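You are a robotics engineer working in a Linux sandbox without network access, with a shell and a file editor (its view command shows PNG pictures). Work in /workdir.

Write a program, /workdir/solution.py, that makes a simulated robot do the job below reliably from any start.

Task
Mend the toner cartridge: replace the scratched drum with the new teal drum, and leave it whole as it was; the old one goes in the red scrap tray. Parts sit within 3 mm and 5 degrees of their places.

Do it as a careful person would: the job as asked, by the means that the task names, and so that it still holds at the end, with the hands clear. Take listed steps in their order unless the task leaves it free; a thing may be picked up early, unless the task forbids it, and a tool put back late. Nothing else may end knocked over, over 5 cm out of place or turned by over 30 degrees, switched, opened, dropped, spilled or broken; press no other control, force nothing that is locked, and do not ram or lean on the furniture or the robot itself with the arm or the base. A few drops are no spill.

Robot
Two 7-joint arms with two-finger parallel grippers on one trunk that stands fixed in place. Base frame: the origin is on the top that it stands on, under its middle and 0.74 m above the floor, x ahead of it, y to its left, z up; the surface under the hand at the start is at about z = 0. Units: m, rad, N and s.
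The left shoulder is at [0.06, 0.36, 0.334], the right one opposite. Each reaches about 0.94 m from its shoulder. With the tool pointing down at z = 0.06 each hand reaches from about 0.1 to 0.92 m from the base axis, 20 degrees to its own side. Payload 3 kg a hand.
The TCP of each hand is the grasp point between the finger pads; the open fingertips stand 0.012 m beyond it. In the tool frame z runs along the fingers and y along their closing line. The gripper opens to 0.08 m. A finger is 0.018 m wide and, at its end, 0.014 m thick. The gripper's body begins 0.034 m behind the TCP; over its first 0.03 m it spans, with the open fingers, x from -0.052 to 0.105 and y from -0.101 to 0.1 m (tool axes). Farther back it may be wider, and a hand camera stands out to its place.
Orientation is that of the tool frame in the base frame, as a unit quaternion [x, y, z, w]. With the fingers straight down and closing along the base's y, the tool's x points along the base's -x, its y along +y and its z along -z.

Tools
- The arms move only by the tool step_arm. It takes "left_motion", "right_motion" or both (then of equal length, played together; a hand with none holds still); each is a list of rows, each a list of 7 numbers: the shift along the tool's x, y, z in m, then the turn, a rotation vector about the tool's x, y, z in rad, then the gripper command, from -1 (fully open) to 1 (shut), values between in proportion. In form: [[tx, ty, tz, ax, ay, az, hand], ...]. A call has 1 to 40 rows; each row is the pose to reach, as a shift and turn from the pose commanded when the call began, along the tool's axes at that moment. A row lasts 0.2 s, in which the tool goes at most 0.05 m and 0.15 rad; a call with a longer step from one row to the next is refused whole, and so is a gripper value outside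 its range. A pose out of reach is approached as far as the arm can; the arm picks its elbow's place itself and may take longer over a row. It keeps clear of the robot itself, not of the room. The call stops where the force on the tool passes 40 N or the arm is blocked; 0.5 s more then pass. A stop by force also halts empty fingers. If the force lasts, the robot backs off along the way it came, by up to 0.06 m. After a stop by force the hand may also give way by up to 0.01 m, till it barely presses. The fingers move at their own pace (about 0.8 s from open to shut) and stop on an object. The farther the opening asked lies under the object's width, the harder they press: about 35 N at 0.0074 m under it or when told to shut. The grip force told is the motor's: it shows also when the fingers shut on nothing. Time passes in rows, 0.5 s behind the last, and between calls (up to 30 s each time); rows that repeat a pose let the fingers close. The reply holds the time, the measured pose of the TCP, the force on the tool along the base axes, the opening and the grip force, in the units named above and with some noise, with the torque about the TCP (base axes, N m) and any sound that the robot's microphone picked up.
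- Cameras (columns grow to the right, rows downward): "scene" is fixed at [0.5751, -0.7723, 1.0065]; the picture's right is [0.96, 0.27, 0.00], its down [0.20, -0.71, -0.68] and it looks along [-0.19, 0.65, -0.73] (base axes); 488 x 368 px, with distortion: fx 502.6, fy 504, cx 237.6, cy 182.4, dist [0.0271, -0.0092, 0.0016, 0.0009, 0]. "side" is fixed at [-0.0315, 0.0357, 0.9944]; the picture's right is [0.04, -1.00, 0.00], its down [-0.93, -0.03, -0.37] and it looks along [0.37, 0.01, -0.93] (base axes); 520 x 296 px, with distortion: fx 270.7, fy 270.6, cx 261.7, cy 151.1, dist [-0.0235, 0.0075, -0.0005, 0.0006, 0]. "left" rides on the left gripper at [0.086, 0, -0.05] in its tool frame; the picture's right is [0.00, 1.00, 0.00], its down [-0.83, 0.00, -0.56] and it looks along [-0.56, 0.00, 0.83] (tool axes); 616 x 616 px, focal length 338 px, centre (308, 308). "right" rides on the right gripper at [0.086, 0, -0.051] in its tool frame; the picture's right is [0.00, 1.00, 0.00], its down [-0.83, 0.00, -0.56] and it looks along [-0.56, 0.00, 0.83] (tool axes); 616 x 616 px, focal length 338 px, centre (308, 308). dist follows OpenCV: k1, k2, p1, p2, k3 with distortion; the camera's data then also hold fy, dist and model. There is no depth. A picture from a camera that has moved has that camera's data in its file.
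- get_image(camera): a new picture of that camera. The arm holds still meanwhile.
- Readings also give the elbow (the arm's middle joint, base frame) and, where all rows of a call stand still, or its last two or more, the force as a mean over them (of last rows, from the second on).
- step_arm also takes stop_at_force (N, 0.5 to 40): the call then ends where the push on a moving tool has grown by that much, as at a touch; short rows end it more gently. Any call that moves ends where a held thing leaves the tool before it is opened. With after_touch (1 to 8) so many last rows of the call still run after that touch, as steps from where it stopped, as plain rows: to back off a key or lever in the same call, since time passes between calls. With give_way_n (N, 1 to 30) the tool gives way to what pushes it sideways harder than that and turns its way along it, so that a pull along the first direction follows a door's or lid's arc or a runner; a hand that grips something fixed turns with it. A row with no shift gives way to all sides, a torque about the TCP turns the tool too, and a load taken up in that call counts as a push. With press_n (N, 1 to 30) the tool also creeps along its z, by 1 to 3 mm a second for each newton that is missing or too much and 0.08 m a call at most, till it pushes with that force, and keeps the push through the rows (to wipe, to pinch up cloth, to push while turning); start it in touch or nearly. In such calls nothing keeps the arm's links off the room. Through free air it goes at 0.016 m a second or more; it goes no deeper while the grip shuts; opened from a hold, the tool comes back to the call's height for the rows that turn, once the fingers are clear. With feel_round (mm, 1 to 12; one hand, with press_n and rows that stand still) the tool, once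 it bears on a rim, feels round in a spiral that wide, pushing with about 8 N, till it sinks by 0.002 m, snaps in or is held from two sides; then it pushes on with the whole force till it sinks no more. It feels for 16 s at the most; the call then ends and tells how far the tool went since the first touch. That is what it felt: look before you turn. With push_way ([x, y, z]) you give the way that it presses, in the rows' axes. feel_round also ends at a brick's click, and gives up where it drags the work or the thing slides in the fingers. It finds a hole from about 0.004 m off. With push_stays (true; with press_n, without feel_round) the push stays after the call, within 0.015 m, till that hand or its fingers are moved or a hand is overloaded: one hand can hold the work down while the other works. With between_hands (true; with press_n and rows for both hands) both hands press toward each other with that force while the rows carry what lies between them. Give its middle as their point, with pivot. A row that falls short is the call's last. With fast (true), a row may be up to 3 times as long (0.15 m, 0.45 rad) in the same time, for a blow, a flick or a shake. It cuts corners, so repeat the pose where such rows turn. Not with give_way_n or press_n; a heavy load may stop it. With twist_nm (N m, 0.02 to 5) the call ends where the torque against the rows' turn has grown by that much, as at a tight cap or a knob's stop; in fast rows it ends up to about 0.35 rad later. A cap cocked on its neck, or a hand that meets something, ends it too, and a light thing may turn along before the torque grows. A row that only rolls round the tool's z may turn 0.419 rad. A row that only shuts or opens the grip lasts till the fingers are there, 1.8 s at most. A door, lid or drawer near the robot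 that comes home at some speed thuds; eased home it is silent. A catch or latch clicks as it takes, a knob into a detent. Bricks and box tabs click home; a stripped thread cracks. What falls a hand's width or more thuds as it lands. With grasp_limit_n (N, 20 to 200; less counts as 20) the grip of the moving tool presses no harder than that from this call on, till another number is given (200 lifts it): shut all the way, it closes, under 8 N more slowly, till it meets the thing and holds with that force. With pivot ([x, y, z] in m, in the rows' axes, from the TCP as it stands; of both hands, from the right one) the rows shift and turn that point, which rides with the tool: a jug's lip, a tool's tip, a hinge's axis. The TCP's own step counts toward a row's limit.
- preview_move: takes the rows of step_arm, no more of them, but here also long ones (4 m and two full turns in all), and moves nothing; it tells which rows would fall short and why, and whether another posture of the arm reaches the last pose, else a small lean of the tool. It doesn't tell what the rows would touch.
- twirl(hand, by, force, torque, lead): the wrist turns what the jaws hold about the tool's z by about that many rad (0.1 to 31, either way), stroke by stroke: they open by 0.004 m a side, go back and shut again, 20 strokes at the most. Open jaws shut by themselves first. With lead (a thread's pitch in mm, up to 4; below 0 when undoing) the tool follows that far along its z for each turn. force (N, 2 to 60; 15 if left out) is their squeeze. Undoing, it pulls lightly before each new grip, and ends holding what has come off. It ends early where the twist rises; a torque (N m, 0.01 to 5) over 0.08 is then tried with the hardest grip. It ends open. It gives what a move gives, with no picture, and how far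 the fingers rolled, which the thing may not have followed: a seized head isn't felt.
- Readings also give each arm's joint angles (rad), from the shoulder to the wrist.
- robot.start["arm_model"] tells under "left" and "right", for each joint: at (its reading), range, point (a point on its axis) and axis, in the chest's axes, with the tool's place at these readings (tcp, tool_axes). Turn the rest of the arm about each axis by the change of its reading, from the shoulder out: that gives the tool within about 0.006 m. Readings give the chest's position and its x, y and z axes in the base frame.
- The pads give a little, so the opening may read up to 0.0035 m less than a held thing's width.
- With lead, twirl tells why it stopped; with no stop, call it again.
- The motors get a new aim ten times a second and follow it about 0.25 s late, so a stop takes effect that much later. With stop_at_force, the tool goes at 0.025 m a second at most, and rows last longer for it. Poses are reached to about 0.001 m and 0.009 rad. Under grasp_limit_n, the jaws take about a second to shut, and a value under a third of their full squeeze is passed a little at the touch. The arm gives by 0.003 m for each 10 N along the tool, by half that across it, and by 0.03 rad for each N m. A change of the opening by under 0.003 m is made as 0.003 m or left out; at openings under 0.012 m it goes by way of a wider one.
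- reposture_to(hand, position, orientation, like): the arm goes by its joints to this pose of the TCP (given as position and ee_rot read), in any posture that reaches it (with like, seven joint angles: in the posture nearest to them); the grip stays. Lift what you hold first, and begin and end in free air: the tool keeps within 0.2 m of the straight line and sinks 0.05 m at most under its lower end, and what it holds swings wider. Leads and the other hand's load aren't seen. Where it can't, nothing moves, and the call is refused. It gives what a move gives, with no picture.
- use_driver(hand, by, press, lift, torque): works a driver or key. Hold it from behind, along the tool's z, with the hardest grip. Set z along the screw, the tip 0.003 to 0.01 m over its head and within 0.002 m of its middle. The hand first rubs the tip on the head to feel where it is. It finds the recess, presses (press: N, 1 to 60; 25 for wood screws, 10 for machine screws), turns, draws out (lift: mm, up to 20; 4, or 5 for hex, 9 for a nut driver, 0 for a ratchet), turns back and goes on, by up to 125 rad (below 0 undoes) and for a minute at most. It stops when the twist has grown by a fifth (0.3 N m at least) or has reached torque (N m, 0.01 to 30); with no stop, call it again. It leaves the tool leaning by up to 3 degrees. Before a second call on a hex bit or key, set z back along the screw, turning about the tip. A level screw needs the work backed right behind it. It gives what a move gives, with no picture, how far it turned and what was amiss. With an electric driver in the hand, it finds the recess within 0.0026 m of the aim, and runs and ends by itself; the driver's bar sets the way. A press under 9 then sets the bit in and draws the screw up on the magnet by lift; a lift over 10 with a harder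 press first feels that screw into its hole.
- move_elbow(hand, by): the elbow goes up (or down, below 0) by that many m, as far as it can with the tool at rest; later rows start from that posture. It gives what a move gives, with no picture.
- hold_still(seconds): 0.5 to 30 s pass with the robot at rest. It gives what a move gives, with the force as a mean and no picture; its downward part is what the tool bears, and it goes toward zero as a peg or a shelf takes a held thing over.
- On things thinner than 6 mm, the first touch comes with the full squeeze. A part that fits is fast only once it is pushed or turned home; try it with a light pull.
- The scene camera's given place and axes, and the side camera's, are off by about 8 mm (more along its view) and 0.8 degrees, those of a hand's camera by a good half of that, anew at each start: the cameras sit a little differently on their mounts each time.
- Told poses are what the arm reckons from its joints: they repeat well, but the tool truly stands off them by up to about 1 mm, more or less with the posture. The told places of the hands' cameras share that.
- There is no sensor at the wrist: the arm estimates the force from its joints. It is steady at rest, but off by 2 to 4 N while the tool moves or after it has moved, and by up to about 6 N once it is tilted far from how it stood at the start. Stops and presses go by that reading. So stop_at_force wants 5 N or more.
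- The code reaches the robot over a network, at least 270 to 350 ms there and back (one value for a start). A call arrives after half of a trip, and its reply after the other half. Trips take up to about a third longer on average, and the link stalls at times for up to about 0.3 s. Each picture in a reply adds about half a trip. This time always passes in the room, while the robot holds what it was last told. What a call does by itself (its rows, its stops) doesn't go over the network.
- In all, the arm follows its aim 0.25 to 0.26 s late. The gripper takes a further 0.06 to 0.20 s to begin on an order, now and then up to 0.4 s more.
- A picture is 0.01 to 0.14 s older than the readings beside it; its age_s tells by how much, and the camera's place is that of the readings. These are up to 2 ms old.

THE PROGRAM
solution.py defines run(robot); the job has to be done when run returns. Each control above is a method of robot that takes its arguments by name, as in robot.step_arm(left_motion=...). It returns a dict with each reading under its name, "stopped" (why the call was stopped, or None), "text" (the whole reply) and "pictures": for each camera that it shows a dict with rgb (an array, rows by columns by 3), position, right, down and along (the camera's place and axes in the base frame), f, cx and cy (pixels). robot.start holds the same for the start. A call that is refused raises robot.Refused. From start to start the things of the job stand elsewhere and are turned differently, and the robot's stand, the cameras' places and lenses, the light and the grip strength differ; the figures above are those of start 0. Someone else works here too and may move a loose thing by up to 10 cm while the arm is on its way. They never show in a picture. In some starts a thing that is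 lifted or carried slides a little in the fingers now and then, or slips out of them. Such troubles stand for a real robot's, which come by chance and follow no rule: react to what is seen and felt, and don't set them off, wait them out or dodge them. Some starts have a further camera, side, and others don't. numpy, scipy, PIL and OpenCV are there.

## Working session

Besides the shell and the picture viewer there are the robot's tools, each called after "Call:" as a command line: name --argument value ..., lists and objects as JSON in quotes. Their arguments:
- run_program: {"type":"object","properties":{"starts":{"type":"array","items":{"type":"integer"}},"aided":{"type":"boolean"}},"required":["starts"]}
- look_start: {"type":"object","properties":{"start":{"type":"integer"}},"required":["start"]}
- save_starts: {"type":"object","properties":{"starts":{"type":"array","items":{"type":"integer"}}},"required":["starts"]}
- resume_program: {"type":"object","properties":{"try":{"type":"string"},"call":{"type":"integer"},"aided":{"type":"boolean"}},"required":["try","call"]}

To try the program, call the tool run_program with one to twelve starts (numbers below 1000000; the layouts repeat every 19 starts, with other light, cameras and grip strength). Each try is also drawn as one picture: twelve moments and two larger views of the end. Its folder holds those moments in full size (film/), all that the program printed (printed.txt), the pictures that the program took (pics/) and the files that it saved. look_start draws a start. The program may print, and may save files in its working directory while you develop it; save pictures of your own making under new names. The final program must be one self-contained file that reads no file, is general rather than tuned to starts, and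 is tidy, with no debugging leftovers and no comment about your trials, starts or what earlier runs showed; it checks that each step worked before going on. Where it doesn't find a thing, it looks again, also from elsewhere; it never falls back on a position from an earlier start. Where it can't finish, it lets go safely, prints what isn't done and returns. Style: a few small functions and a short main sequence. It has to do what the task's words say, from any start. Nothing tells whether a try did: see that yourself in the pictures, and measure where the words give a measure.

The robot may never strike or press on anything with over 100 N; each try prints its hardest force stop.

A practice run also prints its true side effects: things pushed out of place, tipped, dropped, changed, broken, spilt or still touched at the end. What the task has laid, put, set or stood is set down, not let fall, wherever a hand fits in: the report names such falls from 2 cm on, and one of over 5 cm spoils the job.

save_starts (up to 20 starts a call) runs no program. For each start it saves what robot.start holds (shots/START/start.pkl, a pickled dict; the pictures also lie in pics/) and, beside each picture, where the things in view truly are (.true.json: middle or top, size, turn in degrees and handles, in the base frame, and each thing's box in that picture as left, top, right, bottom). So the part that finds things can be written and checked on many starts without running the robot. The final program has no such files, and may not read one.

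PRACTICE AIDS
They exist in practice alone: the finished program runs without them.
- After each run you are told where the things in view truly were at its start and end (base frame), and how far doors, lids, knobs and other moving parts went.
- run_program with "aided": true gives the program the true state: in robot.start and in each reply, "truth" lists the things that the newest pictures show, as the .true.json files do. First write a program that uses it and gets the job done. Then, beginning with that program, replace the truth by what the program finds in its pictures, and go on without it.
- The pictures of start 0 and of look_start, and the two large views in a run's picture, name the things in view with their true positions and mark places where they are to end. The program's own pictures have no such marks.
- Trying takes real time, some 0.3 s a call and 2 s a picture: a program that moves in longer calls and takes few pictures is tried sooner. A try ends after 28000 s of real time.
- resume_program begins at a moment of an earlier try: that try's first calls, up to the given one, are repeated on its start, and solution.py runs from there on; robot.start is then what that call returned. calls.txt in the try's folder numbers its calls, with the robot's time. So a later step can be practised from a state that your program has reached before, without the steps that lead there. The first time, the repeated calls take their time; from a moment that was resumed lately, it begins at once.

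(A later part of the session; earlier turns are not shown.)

```bash
cd /workdir && wc -l main.py dev.py && cat main.py
```

```text
  678 main.py
   46 dev.py
  724 total
"""Replace the drum of a toner cartridge.

The right hand looks and handles every part; the left hand holds the cartridge down while a
part is pulled off. A pose is (x, y, z, yaw, lean, roll), in metres and degrees. A thing's x
runs along the drum, and a hand at a thing's pose points down and closes across it.
"""
import itertools
import re
from collections import namedtuple
from dataclasses import dataclass

import cv2
import numpy as np
from scipy.ndimage import gaussian_filter1d, map_coordinates
from scipy.optimize import least_squares
from scipy.spatial.transform import Rotation as Rot


class Trouble(Exception):
    """A step did not work."""


# ---------------------------------------------------------------- geometry

DOWN = Rot.from_euler("y", 180, degrees=True)


def frame(pose):
    return Rot.from_euler("ZYX", pose[3:], degrees=True)


def placed(points, pose):
    """Points that are given from a pose, in the base frame."""
    return frame(pose).apply(points) + pose[:3]


def pose_of(place, turn, rough_yaw):
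    angles = turn.as_euler("ZYX", degrees=True)
    angles[0] += 360 * round((rough_yaw - angles[0]) / 360)
    return np.r_[place, angles]


def beside(pose, offset):
    """The pose that is shifted along this one's axes, and turned if the offset has angles too."""
    offset = np.r_[offset, 0, 0, 0][:6]
    return pose_of(placed(offset[:3], pose), frame(pose) * frame(offset), pose[3] + offset[3])


def offset_of(pose, origin):
    back = frame(origin).inv()
    return pose_of(back.apply(pose[:3] - origin[:3]), back * frame(pose), pose[3] - origin[3])


def at_height(pose, z):
    return np.r_[pose[:2], z, pose[3:]]


def raised(pose, by):
    return at_height(pose, pose[2] + by)


def apart(a, b):
    return np.linalg.norm(a[:2] - b[:2])


def within(pose, goal, tolerance):
    return np.all(abs(offset_of(pose, goal)[:len(tolerance)]) <= tolerance)


def box(length, width, height):
    return np.array(list(itertools.product((-length / 2, length / 2), (-width / 2, width / 2), (-height, 0))))


def tube(length, radius):
    turns = np.radians(np.arange(0, 360, 15))
    return np.array([[x, radius * np.cos(a), radius * np.sin(a)] for a in turns for x in (-length / 2, length / 2)])


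def spine(thing, pose):
    """Points on the map along the middle of a long thing."""
    return placed(np.outer(np.linspace(-0.45, 0.45, 23), [np.ptp(thing.shape[:, 0]), 0, 0]), pose)[:, :2]


def hand_shape(opening):
    """Points on the undersides of the fingers, the gripper's body and its camera."""
    fingers = itertools.product((-0.009, 0, 0.009), np.outer((-1, 1), opening / 2 + np.array([0, 0.007, 0.014])).flat, [-0.012])
    body = itertools.product(np.linspace(-0.03, 0.05, 9), np.linspace(-0.1, 0.1, 21), [0.034])
    camera = itertools.product(np.linspace(-0.105, -0.035, 8), np.linspace(-0.02, 0.02, 5), [0.034])
    return np.array([*fingers, *body, *camera])


def intrusion(points, blocks):
    """How deep these points reach under the tops of the blocks, each given as (top, length, width)."""
    depths = [-points[:, 2].min()]
    for top, length, width in blocks:
        x, y, z = frame(top).inv().apply(points - top[:3]).T
        depths.append(np.max(-z[(abs(x) < length / 2) & (abs(y) < width / 2)], initial=0))
    return max(depths)


# ---------------------------------------------------------------- the things

# shape: its corners; levels: the heights between which it may lie; tilts: how far it may lean and roll;
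# colour: ranges of hue, saturation and value; cue: what makes it stand out, from red, green and blue;
# marks: how many pixels of another colour may cross it.
Thing = namedtuple("Thing", "name shape levels tilts colour cue marks", defaults=[1])
GUARD = Thing("guard", box(0.2444, 0.0577, 0.0105), (0.005, 0.08), (20, 50),
              ((10, 32), (150, 255), (50, 999)), lambda r, g, b: r - b)
NEW_DRUM = Thing("new drum", tube(0.2256, 0.0116), (0.005, 0.08), (20, 0),
                 ((140, 195), (105, 255), (35, 999)), lambda r, g, b: np.maximum(g - r, 0), 15)
OLD_DRUM = NEW_DRUM._replace(name="old drum", shape=tube(0.2242, 0.011), colour=((70, 160), (25, 105), (35, 999)))
CAP = Thing("cap", box(0.0107, 0.0255, 0), (0.01, 0.08), (30, 30),
            ((-60, 300), (0, 110), (100, 999)), lambda r, g, b: (r + g + b) ** 3 / 3e5)
LABEL = Thing("cartridge", box(0.0845, 0.0246, 0), (0.046, 0.054), (0, 0),
              ((-60, 300), (0, 90), (100, 999)), lambda r, g, b: r + g + b)
TRAY = Thing("scrap tray", box(0.31, 0.084, 0.03), (0.026, 0.034), (0, 0),
             ((-20, 17), (75, 200), (30, 999)), lambda r, g, b: r - g)

# offset: the hand's from the part; width: between the pads; opening: for coming and going;
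# spin: how far the hand is rolled round a drum to take it. The holds are listed best first.
Hold = namedtuple("Hold", "offset width opening spin", defaults=[0])
GUARD_HOLDS = ([Hold((0, 0, 0.015, 0, lean, 0), 0.0133, 0.035) for lean in (0, -10, 10, -20, 20)]
               + [Hold((x, 0, 0.005, 0, lean, 0), 0.0577, 0.068) for x in (0.05, -0.05, 0.09, -0.09) for lean in (0, -10, 10)]
               + [Hold((0, 0, 0.016, yaw, lean, 0), 0.048, 0.06) for lean in (0, -15, 15) for yaw in (90, -90)])
DRUM_HOLDS = [Hold((x, 0, 0.0065), 0.0225, 0.031, spin)
              for spin in (0, -20, 20, -30, 30) for x in (0, 0.025, -0.025, 0.05, -0.05, 0.07, -0.07, 0.09, -0.09)]
CAP_HOLDS = {end: [Hold((0.003 * end, 0, 0.001, 0, lean, 0), 0.0251, 0.032) for lean in leans]
             for end, leans in ((1, (0, -6, -12, 6, 12)), (-1, (6, 12, 0, -6, -12)))}

# Offsets from the cartridge's pose, which is on the table under the middle of its drum.
LABEL_PLACE = np.array([0, -0.0617, 0.0498])
GUARD_SEAT, DRUM_SEAT = np.array([0, -0.009, 0.052]), np.array([0, 0, 0.034])
CAP_SEAT = {end: (0.133 * end, 0, 0.055) for end in (1, -1)}
CAP_REST = {end: (0.1 * end, -0.0612, 0.068) for end in (1, -1)}

# The blocks that stand in the hand's way: the place of the top (of a part: its height), the length and the width.
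HOPPER = (0, -0.059, 0.0498), 0.282, 0.042
BULK = {"guard": [(0, 0.245, 0.058), (0.0185, 0.048, 0.014)], "cap": [(0, 0.012, 0.027)],
        "old drum": [(0.0115, 0.25, 0.023)], "new drum": [(0.0115, 0.25, 0.023)]}

# Where the left hand presses on the hopper, clear of the right arm.
GUARD_BRACE = (0.11, -0.056, 0.0498, -54, 45, 17)
CAP_BRACE = {1: (-0.03, -0.049, 0.0498, -115, 50, -20), -1: (0.035, -0.049, 0.0498, -100, 42, -8)}

GUARD_ON_TABLE, DRUM_IN_TRAY = 0.01, (0, 0.005, -0.013)
SEATED, ASIDE = (0.003, 0.003, 0.003), (0.03, 0.03, 0.005)
LEEWAY = np.array([(-0.005, 0, 0, 0, 0, 0), (0.01, 0.015, 0, 0, 0, 0)])
ATTEMPTS = 12

PARK = np.array([0.5, 0.4, 0.45, 0, 0, 0])
OVERVIEW = np.array([0.28, 0.08, 0.30, 90, 25, 0])
OVERVIEW_JOINTS = [0.8, 0.12, 0.4, 1.98, -0.2, 1.47, -0.3]
SURVEY = np.array([(0.36, 0.05, 0.28, 0, 15, 0), OVERVIEW, (0.26, 0.05, 0.28, 180, 10, 0),
                   (0.28, 0.0, 0.17, 90, -5, 0), (0.2, 0.08, 0.14, 90, 15, 0), (0.3, 0.25, 0.25, 90, 10, 0)])
SEARCH = ((0, 0, 0), (-0.08, 0, 0.1), (0.08, 0, 0.1), (0, 0.07, 0.04), (0, -0.07, 0.04))
OWN_FEET = ((0.06, 0.36, 0.105), (0.06, -0.36, 0.105), (0, 0, 0.06))


# ---------------------------------------------------------------- seeing

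MAP_CORNER, MAP_CELL = np.array([-0.1, -0.35]), 0.001
MAP = MAP_CORNER + MAP_CELL * np.mgrid[:700, :950].T


class View:
    """A picture of the hand camera, with the camera's place corrected for how it sits on its mount."""

    def __init__(self, picture, mount, gain=1):
        axes = np.array([picture["right"], picture["down"], picture["along"]]).T
        self.origin = picture["position"] + axes @ mount[:3]
        self.axes = axes @ Rot.from_rotvec(mount[3:]).as_matrix()
        self.rgb, self.f = np.float32(picture["rgb"] * gain), picture["f"]
        self.centre = np.array([picture["cx"], picture["cy"]]) - 0.5

    def pixels(self, points):
        seen = (points - self.origin) @ self.axes
        return seen[..., :2] / np.maximum(seen[..., 2:], 1e-3) * self.f + self.centre

    def rays(self, pixels):
        rays = np.c_[(pixels - self.centre) / self.f, np.ones(len(pixels))] @ self.axes.T
        return rays / np.linalg.norm(rays, axis=1, keepdims=True)

    def colours(self, points):
        return cv2.remap(self.rgb, self.pixels(points).astype(np.float32), None, cv2.INTER_LINEAR)


def blur(image, sigma):
    return cv2.GaussianBlur(image, (0, 0), sigma)


def calibrate(pictures):
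    """The shift and turn of the camera on its mount at which the rays to common features meet."""
    sift = cv2.SIFT_create(3000, contrastThreshold=0.012)
    features = [sift.detectAndCompute(cv2.cvtColor(p["rgb"], cv2.COLOR_RGB2GRAY), None) for p in pictures]
    pairs = []
    for (i, (keys_a, marks_a)), (j, (keys_b, marks_b)) in itertools.combinations(enumerate(features), 2):
        matches = [m for m, n in cv2.BFMatcher().knnMatch(marks_a, marks_b, k=2) if m.distance < 0.75 * n.distance]
        both = np.array([keys_a[m.queryIdx].pt + keys_b[m.trainIdx].pt for m in matches]).reshape(-1, 4)
        pairs.append((i, j, both[np.linalg.norm(both[:, :2] - both[:, 2:], axis=1) > 4]))

    def misses(mount):
        views, out = [View(p, mount) for p in pictures], [mount[:3] / 0.01, mount[3:] / 0.02]
        for i, j, both in pairs:
            a, b, base = views[i].rays(both[:, :2]), views[j].rays(both[:, 2:]), views[j].origin - views[i].origin
            across_a, across_b = np.cross(base, a), np.cross(base, b)
            out.append(views[i].f * (across_a * b).sum(1) / np.sqrt((across_a ** 2 + across_b ** 2).sum(1)))
        return np.concatenate(out)

    mount = np.zeros(6)
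    for scale in (6, 2, 0.5):
        mount = least_squares(misses, mount, loss="cauchy", f_scale=scale, x_scale=0.01).x
    return mount


def blobs(view, thing):
    """The hulls of the areas that have a thing's colour, taken at ever higher brightness."""
    hsv = cv2.cvtColor(blur(view.rgb, 0.8), cv2.COLOR_RGB2HSV)
    hsv[..., 0], hsv[..., 1] = (hsv[..., 0] + 60) % 360 - 60, hsv[..., 1] * 255
    coloured = cv2.inRange(hsv, *np.array(thing.colour, float).T.copy())
    for floor in range(thing.colour[2][0], 260, 15):
        mask = cv2.morphologyEx(coloured * (hsv[..., 2] > floor), cv2.MORPH_OPEN, np.ones((3, 3)))
        mask = cv2.morphologyEx(mask, cv2.MORPH_CLOSE, np.ones((thing.marks, thing.marks)))
        for contour in cv2.findContours(mask, cv2.RETR_LIST, cv2.CHAIN_APPROX_SIMPLE)[0]:
            if cv2.contourArea(contour) > 150:
                yield cv2.convexHull(contour)[:, 0]


def patches(views, thing):
    """Rough poses of the patches that have a thing's colour and size, the best first."""
    size, found = np.ptp(thing.shape, axis=0)[:2], []
    for view in views:
        for hull in blobs(view, thing):
            rays = view.rays(hull)
            middle, sides, yaw = cv2.minAreaRect(np.float32(rays[:, :2] / -rays[:, 2:]))
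            if (sides[0] > sides[1]) != (size[0] > size[1]):
                sides, yaw = sides[::-1], yaw + 90
            depth = view.origin[2] - np.clip(view.origin[2] - size.max() / max(sides), *thing.levels)
            misfit = np.max(abs(depth * np.array(sides) - size) / (0.005 + 0.15 * size))
            if misfit < 1:
                found.append((misfit, [*(view.origin + depth * np.r_[middle, -1]), yaw % 180, 0, 0]))
    return distinct([np.array(pose) for _, pose in sorted(found)], 0.005)


def distinct(poses, gap):
    kept = []
    for pose in poses:
        if all(np.linalg.norm((pose - other)[:3]) > gap for other in kept):
            kept.append(pose)
    return kept


def rim(pixels):
    """Points along the hull of these pixels, as weights of the pixels, and the outward normals there."""
    hull = cv2.convexHull(pixels.astype(np.float32), returnPoints=False).ravel()
    weights, normals, unit = [], [], np.eye(len(pixels))
    for a, b in zip(hull, np.roll(hull, -1)):
        side = pixels[b] - pixels[a]
        length = np.linalg.norm(side)
        count = int(min(40, length / 2 + 0.5))
        for share in (np.arange(count) + 0.5) / max(count, 1):
            weights.append((1 - share) * unit[a] + share * unit[b])
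            normals.append([side[1] / length, -side[0] / length])
    return np.array(weights), np.array(normals)


def edges(view, thing, pose, reach):
    """Points of a thing's outline, their normals, the strongest edge near each, and whether it is clear."""
    weights, normals = rim(view.pixels(placed(thing.shape, pose)))
    points, steps = weights @ thing.shape, np.arange(-reach - 2, reach + 2.1, 0.25)
    lines = view.pixels(placed(points, pose))[:, None] + steps[:, None] * normals[:, None]
    colours = [map_coordinates(view.rgb[..., c], [lines[..., 1], lines[..., 0]], order=1, cval=np.nan) for c in range(3)]
    falls = np.nan_to_num(-gaussian_filter1d(thing.cue(*colours), 3, order=1, axis=1))[:, 8:-8]
    clear = falls.max(1) > max(0.2, 0.3 * np.percentile(falls.max(1), 75))
    return points, normals, lines[np.arange(len(lines)), falls.argmax(1) + 8], clear


def outline(views, thing, pose, tilts, ends=min):
    """Fit a thing's outline to the edges in the pictures: how well its ends and sides fit, and its pose."""
    play = np.array([0.008, 0.008, min(0.01, np.ptp(thing.levels)), 5, *np.multiply(tilts, 0.4)]) + 1e-6
    for reach in (14, 8, 4, 2):
        seen = [edges(view, thing, pose, reach) for view in views]

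        def misses(trial):
            return np.concatenate([((view.pixels(placed(points, trial)) - edge) * normals).sum(1) * clear
                                   for view, (points, normals, edge, clear) in zip(views, seen)])

        pose = least_squares(misses, pose, bounds=(pose - play, pose + play), loss="cauchy", f_scale=reach / 5, x_scale=play).x
    points, _, _, clear = map(np.concatenate, zip(*seen))
    fits, side = clear & (abs(misses(pose)) < 1.3), np.trunc(points[:, 0] / thing.shape[:, 0].max() * 1.001)
    near_end, sides, far_end = (fits[side == k].sum() / max(1, (side == k).sum()) for k in (-1, 0, 1))
    return min(sides, ends(near_end, far_end)), pose


def find(views, thing, near):
    """The exact pose of a thing near a rough one: flat if that fits, else tilted, else with one end hidden; or None."""
    roughs = [pose for pose in patches(views, thing) if apart(pose, near) < 0.13][:12]
    long = np.ptp(thing.shape[:, 0]) > 0.2
    for tilts, ends, enough in (((0, 0), min, 0.7), (thing.tilts, min, 0.45), (thing.tilts, max if long else min, 0.55)):
        fit, pose = max((outline(views, thing, pose, tilts, ends) for pose in roughs), key=lambda f: f[0], default=(0, None))
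        if fit > enough:
            pose[3] += 180 * round((near[3] - pose[3]) / 180)
            return pose
    return None


def bare_table(views):
    """A mask of the map where the table is bare: grey, without edges, and of the same grain in two views."""
    grains = []
    for view in views:
< truncated lines 314-374 >
...rn what the robot told."""
        told = ""
        while poses:
            self.read(self.robot.step_arm(**self.motion(poses[:40]), **options))
            stop, told = self.reply["stopped"] or "", told + self.reply["text"]
            if "left the tool" in stop:
                poses = self.steps(poses[int(re.search(r"row (\d+)", stop)[1]) - 1:])
            elif stop and "stop_at_force" not in options:
                raise Trouble(f"the {self.side} hand {stop}")
            else:
                poses = [] if stop or "out of reach" in told else self.steps(poses[40:])
        return told

    def reaches(self, *way):
        poses = self.steps(way, 0.04, 15)
        return "every row is in reach" in self.robot.preview_move(**self.motion(poses[-40:]))["text"]

    def move(self, *way, step=0.04):
        return self.play(self.steps(way, step, 7))

    def travel(self, pose, height):
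        """Up to that height, across, and on to the pose; wide turns and far trips go by way of the open middle."""
        via = [pose]
        past_other_arm = max(pose[1], self.pose[1]) > 0.28 and apart(pose, self.pose) > 0.12
        if height < 0.25 and (abs(pose[3] - self.pose[3]) > 30 or past_other_arm):
            via = [np.array([0.28, 0.1, 0, yaw, 0, 0]) for yaw in (self.pose[3], pose[3])] + via
        self.move(at_height(self.pose, max(height, self.pose[2])), *(at_height(p, max(height, pose[2])) for p in via), pose)

    def hover(self, pose, height):
        """Come to a pose from above, in two goes: the second takes out what the first left over."""
        self.travel(raised(pose, 0.01), height)
        if apart(self.pose, pose) < 0.02:
            self.move(pose, step=0.004)
        if np.linalg.norm((self.pose - pose)[:3]) > 0.003:
            raise Trouble(f"the {self.side} hand cannot reach its place")

    def feel(self, start, pose, force=6, step=0.0015):
        """Go slowly along the line between two poses, unless something pushes back first."""
        count = int(np.linalg.norm((pose - start)[:3]) / step) + 2
        return self.play(list(np.linspace(start, pose, count)[1:]), stop_at_force=force)

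    def jaws(self, width):
        self.width, self.load = width, None
        self.play([self.pose] * 4)

    def release(self, opening):
        self.jaws(opening)
        self.move(beside(self.pose, (0, 0, 0.04)), step=0.015)

    def withdraw(self):
        """Go up to the overview and take the usual posture, which drifts in work close to the trunk."""
        self.travel(OVERVIEW, 0.13)
        turn = (frame(OVERVIEW) * DOWN).as_quat().tolist()
        self.read(self.robot.reposture_to(hand=self.side, position=OVERVIEW[:3].tolist(), orientation=turn, like=OVERVIEW_JOINTS))


# ---------------------------------------------------------------- the job

@dataclass(eq=False)
class Part:
    thing: Thing
    holds: list
    carry: float
    seat: tuple
    rest: callable
    brace: tuple = None
    fast: bool = True
    pose: np.ndarray = None
    hold: Hold = None
    misses: int = 0


class Job:
    def __init__(self, robot):
        self.robot, self.left, self.right = robot, Hand(robot, "left"), Hand(robot, "right")
        self.guard = Part(GUARD, GUARD_HOLDS, 0.1, GUARD_SEAT, lambda: self.free_place, GUARD_BRACE)
        self.old = Part(OLD_DRUM, DRUM_HOLDS, 0.1, DRUM_SEAT, lambda: beside(self.tray, DRUM_IN_TRAY))
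        self.new = Part(NEW_DRUM, DRUM_HOLDS, 0.1, DRUM_SEAT, lambda: self.spare, fast=False)
        self.caps = [Part(CAP, CAP_HOLDS[end], 0.085, CAP_SEAT[end], lambda end=end: beside(self.body, CAP_REST[end]),
                          CAP_BRACE[end]) for end in (-1, 1)]
        self.parts, self.shift = [self.guard, *self.caps, self.old, self.new], 0

    def picture(self, pose, height):
        self.right.travel(pose, height)
        return self.robot.get_image(camera="right")["pictures"]["right"]

    def survey(self):
        for hand in (self.left, self.right):
            hand.move(at_height(hand.pose, 0.4))
        self.left.width = 0
        self.left.move(PARK)
        pictures = [self.picture(pose, self.right.pose[2]) for pose in SURVEY]
        self.mount = calibrate(pictures)
        self.gain = 120 / np.median([p["rgb"] for p in pictures], axis=(0, 1, 2))
        self.views = [View(p, self.mount, self.gain) for p in pictures]
        self.body, self.tray = beside(self.glimpse(GUARD), -GUARD_SEAT), self.glimpse(TRAY)
        self.mount[2] += self.locate(LABEL, beside(self.body, LABEL_PLACE))[2] - LABEL_PLACE[2]
        self.new.pose = self.spare = self.locate(NEW_DRUM, self.glimpse(NEW_DRUM))

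    def glimpse(self, thing):
        for pose in patches(self.views, thing):
            return pose
        raise Trouble(f"the {thing.name} is not to be seen")

    def look(self, thing, near, search=(0, 0, 0)):
        """Two views of a place, from side by side above it."""
        self.right.width = 0.08
        ahead = 0.075 - 0.35 * np.ptp(thing.shape[:, 0])
        middle = beside(np.r_[near[:2], 0.175, near[3], 0, 0], np.add(search, (ahead, 0, 0)))
        middle[0] = np.clip(middle[0], 0.19 if middle[1] < 0.27 else 0.29, 0.42)
        return [View(self.picture(beside(middle, (0, y, 0, 0, 10, 0)), 0.13), self.mount, self.gain) for y in (0.03, -0.03)]

    def locate(self, thing, near):
        """The exact pose of a thing, seen from right above it; if it is gone, it is searched for."""
        for search in SEARCH:
            pose = find(self.look(thing, near, search), thing, near)
            if pose is not None and (any(search) or apart(pose, near) > 0.03):
                pose = find(self.look(thing, pose), thing, pose)
            if pose is not None:
                return pose
        raise Trouble(f"the {thing.name} is not to be found")

    def find_cartridge(self):
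        self.body = at_height(beside(self.locate(LABEL, beside(self.body, LABEL_PLACE)), -LABEL_PLACE), 0)
        for part in self.parts:
            if part.fast:
                part.pose = beside(self.body, part.seat)
        return self.body

    def obstacles(self, but):
        """The blocks that the hand has to keep clear of while it handles a part."""
        blocks = [(beside(self.body, HOPPER[0]), *HOPPER[1:])]
        blocks += [(beside(self.tray, (0, y, 0)), 0.31, 0.008) for y in (-0.041, 0.041)]
        return blocks + [(beside(part.pose, (0, 0, top)), length, width)
                         for part in self.parts if part is not but for top, length, width in BULK[part.thing.name]]

    def holds(self, part, start, goal):
        """The holds that are in reach and clear of other things at both poses; those that graze one come last."""
        blocks, choice = self.obstacles(part), []
        for hold in part.holds:
            ends = beside(beside(start, (0, 0, 0, 0, 0, hold.spin)), hold.offset), beside(goal, hold.offset)
            taking, leaving = (intrusion(placed(hand_shape(hold.opening), pose), blocks) for pose in ends)
            if taking < 0.012 and leaving < 0.003:
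                choice.append((round(max(taking, leaving) / 0.002), hold, ends))
        for _, hold, ends in sorted(choice, key=lambda option: option[0]):
            if all(self.right.reaches(at_height(pose, 0.12), pose, pose + LEEWAY[0] * 0.6) for pose in ends):
                yield hold

    def grasp(self, part, goal):
        """Take hold of a part, if it can be brought to the goal; after a miss the next hold is tried."""
        hand, holds = self.right, itertools.cycle(self.holds(part, part.pose, goal))
        hold = next(itertools.islice(holds, part.misses, None), None)
        if hold is None:
            return False
        pose, hand.width = beside(beside(part.pose, (0, 0, 0, 0, 0, hold.spin)), hold.offset), hold.opening
        above = beside(pose, (0, 0, 0.022))
        hand.hover(above, 0.11)
        hand.feel(above, pose, 12, 0.003)
        if hand.pose[2] < pose[2] + 0.005:
            hand.jaws(0)
        if abs(hand.opening - hold.width) > 0.003:
            part.misses += 1
            hand.release(hold.opening)
            raise Trouble(f"the fingers missed the {part.thing.name}")
        error = offset_of(hand.pose, pose) * [1, 0, 1, 0, 1, 0]
        part.hold, part.misses = hold._replace(offset=beside(np.r_[hold.offset, 0, 0, 0][:6], error)), 0
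        return True

    def way_to_brace(self, part):
        """The left hand's way to above a spot on the hopper that it can reach beside the right hand."""
        for shift in (0, -0.008, -0.016):
            over = raised(beside(beside(beside(self.body, (0, shift, 0)), part.brace), (0, 0, 0.012)), 0.024)
            back = beside(over, (0, 0, 0.13))
            if self.left.reaches(at_height(back, 0.32), back, over, raised(over, -0.02)):
                return [at_height(back, 0.32), back, over]
        part.misses += 1
        raise Trouble("the left hand cannot reach the cartridge")

    def pull_off(self, part):
        """Pull the held part out of its seat while the left hand holds the cartridge down."""
        left, right, way = self.left, self.right, self.way_to_brace(part)
        try:
            left.move(*way)
            left.feel(way[-1], raised(way[-1], -0.026))
            down = (frame(left.pose) * DOWN).inv().apply([0, 0, -1]).tolist()
            left.play([left.pose] * 8, press_n=25, push_stays=True, push_way=down)
            told = right.feel(right.pose, raised(right.pose, 0.014), 35, 0.002)
            if right.reply["stopped"] and "pop" not in told:
                raise Trouble(f"the {part.thing.name} does not come off")
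            right.load, part.fast = part, False
        finally:
            left.move(*way[::-1], PARK)
        right.read(left.reply)

    def lift(self, part):
        """Lift a loose part; a long one is first drawn out from under the bulge of an arm's foot."""
        hand, part.fast = self.right, False
        hand.load = part
        for x, y, radius in OWN_FEET[:2]:
            away = min(spine(part.thing, part.pose) - [x, y], key=np.linalg.norm)
            lack = radius + 0.03 - np.linalg.norm(away)
            if lack > 0.005 and part.thing is not CAP:
                hand.move(hand.pose + np.r_[lack * away / np.linalg.norm(away), 0.002, 0, 0, 0], step=0.008)
        hand.move(raised(hand.pose, 0.025), step=0.005)

    def set_down(self, part, goal, force=6):
        """Lower the held part until it bears: what was told, and how far above its goal it stopped."""
        hand, pose = self.right, beside(goal, part.hold.offset)
        hand.hover(raised(pose, 0.018), part.carry)
        told = hand.feel(raised(pose, 0.018), raised(pose, -0.0004 * force - 0.004), force)
        if not hand.reply["stopped"]:
            raise Trouble(f"nothing bears the {part.thing.name}")
        return told, hand.pose[2] - pose[2]

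    def push_home(self, part, seat):
        for x in (0, 0.002, -0.002):
            told, proud = self.set_down(part, beside(seat, (x, 0, 0)), 30 if part.brace else 6)
            part.fast = "snap" in told
            if part.fast or (not part.brace and proud < 0.004):
                return
        raise Trouble(f"the {part.thing.name} does not go into its seat")

    def free_hand(self):
        """Put what the right hand carries at its rest, or let go of what it holds that is not loose."""
        hand = self.right
        if hand.load:
            self.set_down(hand.load, hand.load.rest())
        if hand.width == 0 and hand.opening > 0.005:
            hand.release(min(hand.opening + 0.008, 0.08))

    def bring(self, part, to_seat):
        """Look where a part is: if it is not yet in its seat, or at its rest, move it there."""
        if part is self.old:
            self.tray = self.locate(TRAY, self.tray)
        seat = beside(self.find_cartridge(), part.seat)
        goal = seat if to_seat else part.rest()
        if not part.fast:
            part.pose = self.locate(part.thing, part.pose)
        if within(part.pose, goal, SEATED if to_seat else ASIDE) and not (to_seat and part.brace and not part.fast):
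            return True
        if not self.grasp(part, goal):
            goal = part.rest()
            if not to_seat or not self.grasp(part, goal):
                raise Trouble(f"the {part.thing.name} is out of reach")
        (self.pull_off if part.brace and within(part.pose, seat, (0.004, 0.004, 0.003)) else self.lift)(part)
        (self.push_home if goal is seat else self.set_down)(part, goal)
        self.right.release(part.hold.opening)
        return part.fast

    def slide(self, goal):
        """Look where the cartridge is: if it is not yet at the goal, slide it there by its guard."""
        if apart(self.find_cartridge(), goal) < 0.005:
            return True
        seat = beside(goal, GUARD_SEAT)
        if not self.grasp(self.guard, seat):
            raise Trouble("the guard is out of reach")
        self.right.move(beside(seat, self.guard.hold.offset), step=0.004)
        self.right.release(self.guard.hold.opening)
        self.body = goal
        return False

    def insist(self, step, *arguments):
        """Repeat a step until it finds its work done."""
        for _ in range(ATTEMPTS):
            try:
                self.free_hand()
                self.right.withdraw()
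                if step(*arguments):
                    return
            except (Trouble, self.robot.Refused) as trouble:
                print("Trying again:", trouble)
        raise Trouble("a step keeps failing")

    def make_room(self):
        """Slide the cartridge so that the far cap is well in reach, and choose a place for the guard."""
        body = self.find_cartridge()
        for self.shift in (0, -0.025, -0.045, -0.06):
            beyond = beside(body, np.add(CAP_SEAT[1], (self.shift + 0.013, 0, 0)))
            if self.right.reaches(at_height(beyond, 0.12), beyond):
                break
        if self.shift:
            self.insist(self.slide, beside(body, (self.shift, 0, 0)))
        taken = [(beside(self.body, (0, -0.028, 0)), 0.29, 0.11), (self.tray, 0.315, 0.09), (self.spare, 0.27, 0.06)]
        for self.free_place in free_places(self.views, taken, self.body):
            if all(any(self.holds(self.guard, self.free_place + shift, self.guard.pose)) for shift in LEEWAY):
                return
        raise Trouble("there is no free place for the guard")

    def slide_back(self):
        if self.shift:
            self.insist(self.slide, beside(self.find_cartridge(), (-self.shift, 0, 0)))

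    def finish(self):
        self.right.travel(OVERVIEW, 0.13)


def run(robot):
    job = Job(robot)
    try:
        job.survey()
        job.make_room()
        for part in (job.guard, *job.caps, job.old):
            job.insist(job.bring, part, False)
        for part in (job.new, *job.caps[::-1], job.guard):
            job.insist(job.bring, part, True)
        job.slide_back()
        job.finish()
    except Trouble as trouble:
        print("Not done:", trouble)
```

```bash
cd /workdir && cat dev.py && cat lg.py && ls runs | tail -30
```

```text
# ---- development wrapper
import pickle as _pk, inspect as _in, traceback as _tb
_run = run
_FALLBACK = True
_DROP = None
_NM = {'guard': ('drum guard', -0.005), 'new drum': ('new teal drum', 0), 'old drum': ('scratched drum', 0), 'cap': ('bearing cap', 0.009), 'scrap tray': ('red scrap tray', 0.015), 'cartridge': ('refilled toner cartridge', 0)}
class _Spy:
    def __init__(s, r):
        s.Refused = r.Refused
        s._r, s.start, s.log, s.n, s.pics, s.looks, s.truth = r, r.start, [], 0, [], [], None
    def __getattr__(s, name):
        def call(**k):
            st = '>'.join([f.function for f in _in.stack(0)[1:] if f.function not in ('run', '_run', '<module>', 'play', '<genexpr>', '<listcomp>', '<lambda>', 'insist', '_run_code', '_run_module_as_main', 'run_path', '_run_module_code', '_look')][::-1])
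            if _DROP and name == 'step_arm': k = _DROP(s, st, k)
            rep = getattr(s._r, name)(**k); s.n += 1
            e = {a: b for a, b in rep.items() if a != 'pictures'}; e.update(n=s.n, call=name, stack=st, opts={a: b for a, b in k.items() if 'motion' not in a}, side='left' if 'left_motion' in k else 'right')
            e['row'] = k.get(e['side'] + '_motion', [None])[-1]; s.log.append(e)
            s.truth = rep.get('truth') or s.truth
            if name == 'get_image':
                p = dict(rep['pictures'][k['camera']]); p['truth'] = rep.get('truth'); p['n'] = s.n; p['stack'] = st; s.pics.append(p)
            return rep
        return call
def run(robot):
    global find
    s = _Spy(robot); s.jobs = jobs = []
    init, find0 = Job.__init__, find
    def spy_init(self, r): jobs.append(self); init(self, r)
    def find(views, thing, near):
        pose = find0(views, thing, near); T = []
        for t in s.truth or []:
            if t['name'] == _NM[thing.name][0]:
                p = np.array([*t['centre'], t['yaw'], 0, 0.]); p[2] += _NM[thing.name][1]; p[3] += 180 * round((near[3] - p[3]) / 180)
                T.append((beside(p, (0, -0.0322, 0.0248)) if thing is LABEL else p, t.get('tilt', 0)))
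        tp, tilt = min(T, key=lambda p: apart(p[0], near), default=(None, 0))
        s.looks.append(dict(thing=thing.name, near=near.copy(), pics=[p['n'] for p in s.pics[-len(views):]], pose=None if pose is None else pose.copy(), true=tp, tilt=tilt))
        if tp is not None and (pose is None or np.linalg.norm((pose - tp)[:3]) > 0.003):
            print('vision', s.n, thing.name, None if pose is None else np.round((pose - tp)[:4] * [1e3, 1e3, 1e3, 1], 1))
            if _FALLBACK: return tp
        return pose
    Job.__init__ = spy_init
    try: _run(s)
    except Exception: print(_tb.format_exc()[-900:])
    j = jobs[0]
    _pk.dump(dict(log=s.log, pics=s.pics, looks=s.looks, mount=getattr(j, 'mount', None), gain=getattr(j, 'gain', None)), open('log.pkl', 'wb'))
import os,pickle,sys,numpy as np,re
from scipy.spatial.transform import Rotation as Rot
np.set_printoptions(precision=1,suppress=True,linewidth=250)
SH={'drum guard':'G','bearing cap':'C','scratched drum':'O','new teal drum':'N','refilled toner cartridge':'B','red scrap tray':'T','drum cradle':'K'}
def show(run,lo=0,hi=999):
    d=pickle.load(open(run+'/log.pkl','rb')); prev={}
    lastp={}; pe=None
    for e in d['log']:
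        if pe is not None and 'left_position' in pe: lastp={s:(pe[s+'_position'],pe[s+'_ee_rot']) for s in('left','right')}
        pe=e
        ch=[]
        cnt={}
        for t in e.get('truth',[]) or []:
            if t['name'] in SH:
                k=SH[t['name']]; cnt[k]=cnt.get(k,0)+1; v=(*t['centre'],t['yaw'])
                if v not in prev.get(k,[]): ch.append(f"{k}{np.array(v[:3])*1000} {t['yaw']:.0f}/{t.get('tilt',0):.0f}")
        for k in cnt: prev[k]=[(*t['centre'],t['yaw']) for t in e['truth'] if SH.get(t['name'])==k]
        if not lo<=e['n']<=hi or ('look' in e['stack'] and not ch and not e.get('stopped') and not os.environ.get('A')): continue
        st='>'.join(x[:7] for x in e['stack'].split('>') if x not in('run_path','_run_module_code'))
        if e['call']=='preview_move': print(e['n'],st,'OK' if 'every row' in e['text'] else e['text'][30:150]); continue
        s=e['side']
        if s+'_position' not in e: print(e['n'],st,*ch); continue
        err=''
        if e.get('row') and s in lastp:
            p0,q0=lastp[s]; tg=np.array(p0)+Rot.from_quat(q0).apply(e['row'][:3]); err='e'+str((np.array(e[s+'_position'])-tg)*1000)
        snd=[l for l in e['text'].split('\n') if 'heard' in l]
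        print(e['n'],f"{e['time']:.0f}s",st,s[0].upper(),np.array(e[s+'_position'])*1000,err,f"o{e[s+'_opening']*1000:.1f} F{np.round(e[s+'_force']).astype(int)}",*snd,('STOP '+str(e['stopped'])[8:18]) if e['stopped'] else '',*ch)
if __name__=='__main__': show(sys.argv[1],*map(int,sys.argv[2:]))
029_start1
030_start1
031_start1
032_start0
032_start1
032_start10
032_start12
032_start2
032_start5
033_start0
033_start1
033_start12
033_start13
033_start14
033_start17
033_start18
033_start2
033_start3
033_start5
033_start6
033_start7
034_start1
035_start1
035_start10
035_start12
035_start13
035_start3
035_start5
035_start6
035_start7
```

```bash
cd /workdir && sed -n 262,380p main.py
```

```text
            normals.append([side[1] / length, -side[0] / length])
    return np.array(weights), np.array(normals)


def edges(view, thing, pose, reach):
    """Points of a thing's outline, their normals, the strongest edge near each, and whether it is clear."""
    weights, normals = rim(view.pixels(placed(thing.shape, pose)))
    points, steps = weights @ thing.shape, np.arange(-reach - 2, reach + 2.1, 0.25)
    lines = view.pixels(placed(points, pose))[:, None] + steps[:, None] * normals[:, None]
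    colours = [map_coordinates(view.rgb[..., c], [lines[..., 1], lines[..., 0]], order=1, cval=np.nan) for c in range(3)]
    falls = np.nan_to_num(-gaussian_filter1d(thing.cue(*colours), 3, order=1, axis=1))[:, 8:-8]
    clear = falls.max(1) > max(0.2, 0.3 * np.percentile(falls.max(1), 75))
    return points, normals, lines[np.arange(len(lines)), falls.argmax(1) + 8], clear


def outline(views, thing, pose, tilts, ends=min):
    """Fit a thing's outline to the edges in the pictures: how well its ends and sides fit, and its pose."""
    play = np.array([0.008, 0.008, min(0.01, np.ptp(thing.levels)), 5, *np.multiply(tilts, 0.4)]) + 1e-6
    for reach in (14, 8, 4, 2):
        seen = [edges(view, thing, pose, reach) for view in views]

        def misses(trial):
            return np.concatenate([((view.pixels(placed(points, trial)) - edge) * normals).sum(1) * clear
                                   for view, (points, normals, edge, clear) in zip(views, seen)])

        pose = least_squares(misses, pose, bounds=(pose - play, pose + play), loss="cauchy", f_scale=reach / 5, x_scale=play).x
    points, _, _, clear = map(np.concatenate, zip(*seen))
    fits, side = clear & (abs(misses(pose)) < 1.3), np.trunc(points[:, 0] / thing.shape[:, 0].max() * 1.001)
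    near_end, sides, far_end = (fits[side == k].sum() / max(1, (side == k).sum()) for k in (-1, 0, 1))
    return min(sides, ends(near_end, far_end)), pose


def find(views, thing, near):
    """The exact pose of a thing near a rough one: flat if that fits, else tilted, else with one end hidden; or None."""
    roughs = [pose for pose in patches(views, thing) if apart(pose, near) < 0.13][:12]
    long = np.ptp(thing.shape[:, 0]) > 0.2
    for tilts, ends, enough in (((0, 0), min, 0.7), (thing.tilts, min, 0.45), (thing.tilts, max if long else min, 0.55)):
        fit, pose = max((outline(views, thing, pose, tilts, ends) for pose in roughs), key=lambda f: f[0], default=(0, None))
        if fit > enough:
            pose[3] += 180 * round((near[3] - pose[3]) / 180)
            return pose
    return None


def bare_table(views):
    """A mask of the map where the table is bare: grey, without edges, and of the same grain in two views."""
    grains = []
    for view in views:
        plan = blur(view.colours(np.dstack([MAP, 0 * MAP[..., 0]])), 1.5) + 1
        light = np.log(plan.mean(2))
        plain = (np.hypot(*np.gradient(light)) < 0.035) & (plan.min(2) > np.maximum(30, 0.65 * plan.max(2)))
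        plain = cv2.morphologyEx(plain.astype(np.uint8), cv2.MORPH_OPEN, np.ones((15, 15)))
        grain = np.clip(light - blur(light, 3), -0.02, 0.02) * plain
        grains.append((grain / np.sqrt(blur(grain ** 2, 10) + 1e-6), plain > 0))
    return np.any([(blur(a * b, 10) > 0.45) & plain_a & plain_b
                   for (a, plain_a), (b, plain_b) in itertools.combinations(grains, 2)], axis=0)


def free_places(views, taken, near):
    """Poses with room for the guard on the bare table, outside the taken (pose, length, width), the best first."""
    free = bare_table(views).astype(np.uint8)
    for pose, length, width in taken:
        corners = (placed(box(length, width, 0), pose)[:, :2] - MAP_CORNER) / MAP_CELL
        cv2.fillConvexPoly(free, cv2.convexHull(corners.astype(np.int32)), 0)
    for x, y, radius in OWN_FEET:
        free[np.linalg.norm(MAP.clip(max=[1, 0.36]) - [x, y], axis=2) < radius] = 0
    room = cv2.distanceTransform(free, cv2.DIST_L2, 3) * MAP_CELL
    poses = np.array([(x, y, GUARD_ON_TABLE, yaw, 0, 0)
                      for x in np.arange(0.04, 0.34, 0.005) for y in np.arange(-0.2, 0.43, 0.01) for yaw in range(75, 181, 15)])
    cells = np.array([(spine(GUARD, pose) - MAP_CORNER) / MAP_CELL for pose in poses]).astype(int)
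    gaps = room[cells[..., 1], cells[..., 0]].min(1) - 0.031
    merit = np.minimum(gaps, 0.012) - 0.05 * np.linalg.norm(poses[:, :2] - near[:2], axis=1) - abs(poses[:, 3] - 90) / 1e4
    return distinct(poses[[i for i in np.argsort(-merit) if gaps[i] > 0.003]], 0.025)


# ---------------------------------------------------------------- moving

class Hand:
    def __init__(self, robot, side):
        self.robot, self.side, self.pose = robot, side, np.zeros(6)
        self.width, self.load = 0.08, None
        self.read(robot.start)

    def read(self, reply):
        """Take in the readings, keep track of the held part and notice when it is gone."""
        self.reply, self.opening = reply, reply[self.side + "_opening"]
        self.pose = pose_of(reply[self.side + "_position"], Rot.from_quat(reply[self.side + "_ee_rot"]) * DOWN, self.pose[3])
        if self.load:
            part = self.load
            part.pose = beside(self.pose, offset_of(np.zeros(6), part.hold.offset))
            if self.opening < part.hold.width - 0.006:
                self.load = None
                raise Trouble(f"the {part.thing.name} slipped out of the fingers")

    def steps(self, way, step=0.041, turn=7.1):
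        poses = [self.pose]
        for pose in way:
            change = pose - poses[-1]
            count = int(max(np.linalg.norm(change[:3]) / step, np.linalg.norm(change[3:]) / turn)) + 1
            poses.extend(np.linspace(poses[-1], pose, count + 1)[1:])
        return poses[1:]

    def motion(self, poses):
        back = (frame(self.pose) * DOWN).inv()
        rows = [[*back.apply((p - self.pose)[:3]), *(back * frame(p) * DOWN).as_rotvec(), 1 - self.width / 0.04] for p in poses]
        return {self.side + "_motion": np.array(rows).tolist()}

    def play(self, poses, **options):
        """Go through the poses, a row each, and return what the robot told."""
        told = ""
        while poses:
            self.read(self.robot.step_arm(**self.motion(poses[:40]), **options))
            stop, told = self.reply["stopped"] or "", told + self.reply["text"]
            if "left the tool" in stop:
                poses = self.steps(poses[int(re.search(r"row (\d+)", stop)[1]) - 1:])
            elif stop and "stop_at_force" not in options:
                raise Trouble(f"the {self.side} hand {stop}")
            else:
                poses = [] if stop or "out of reach" in told else self.steps(poses[40:])
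```

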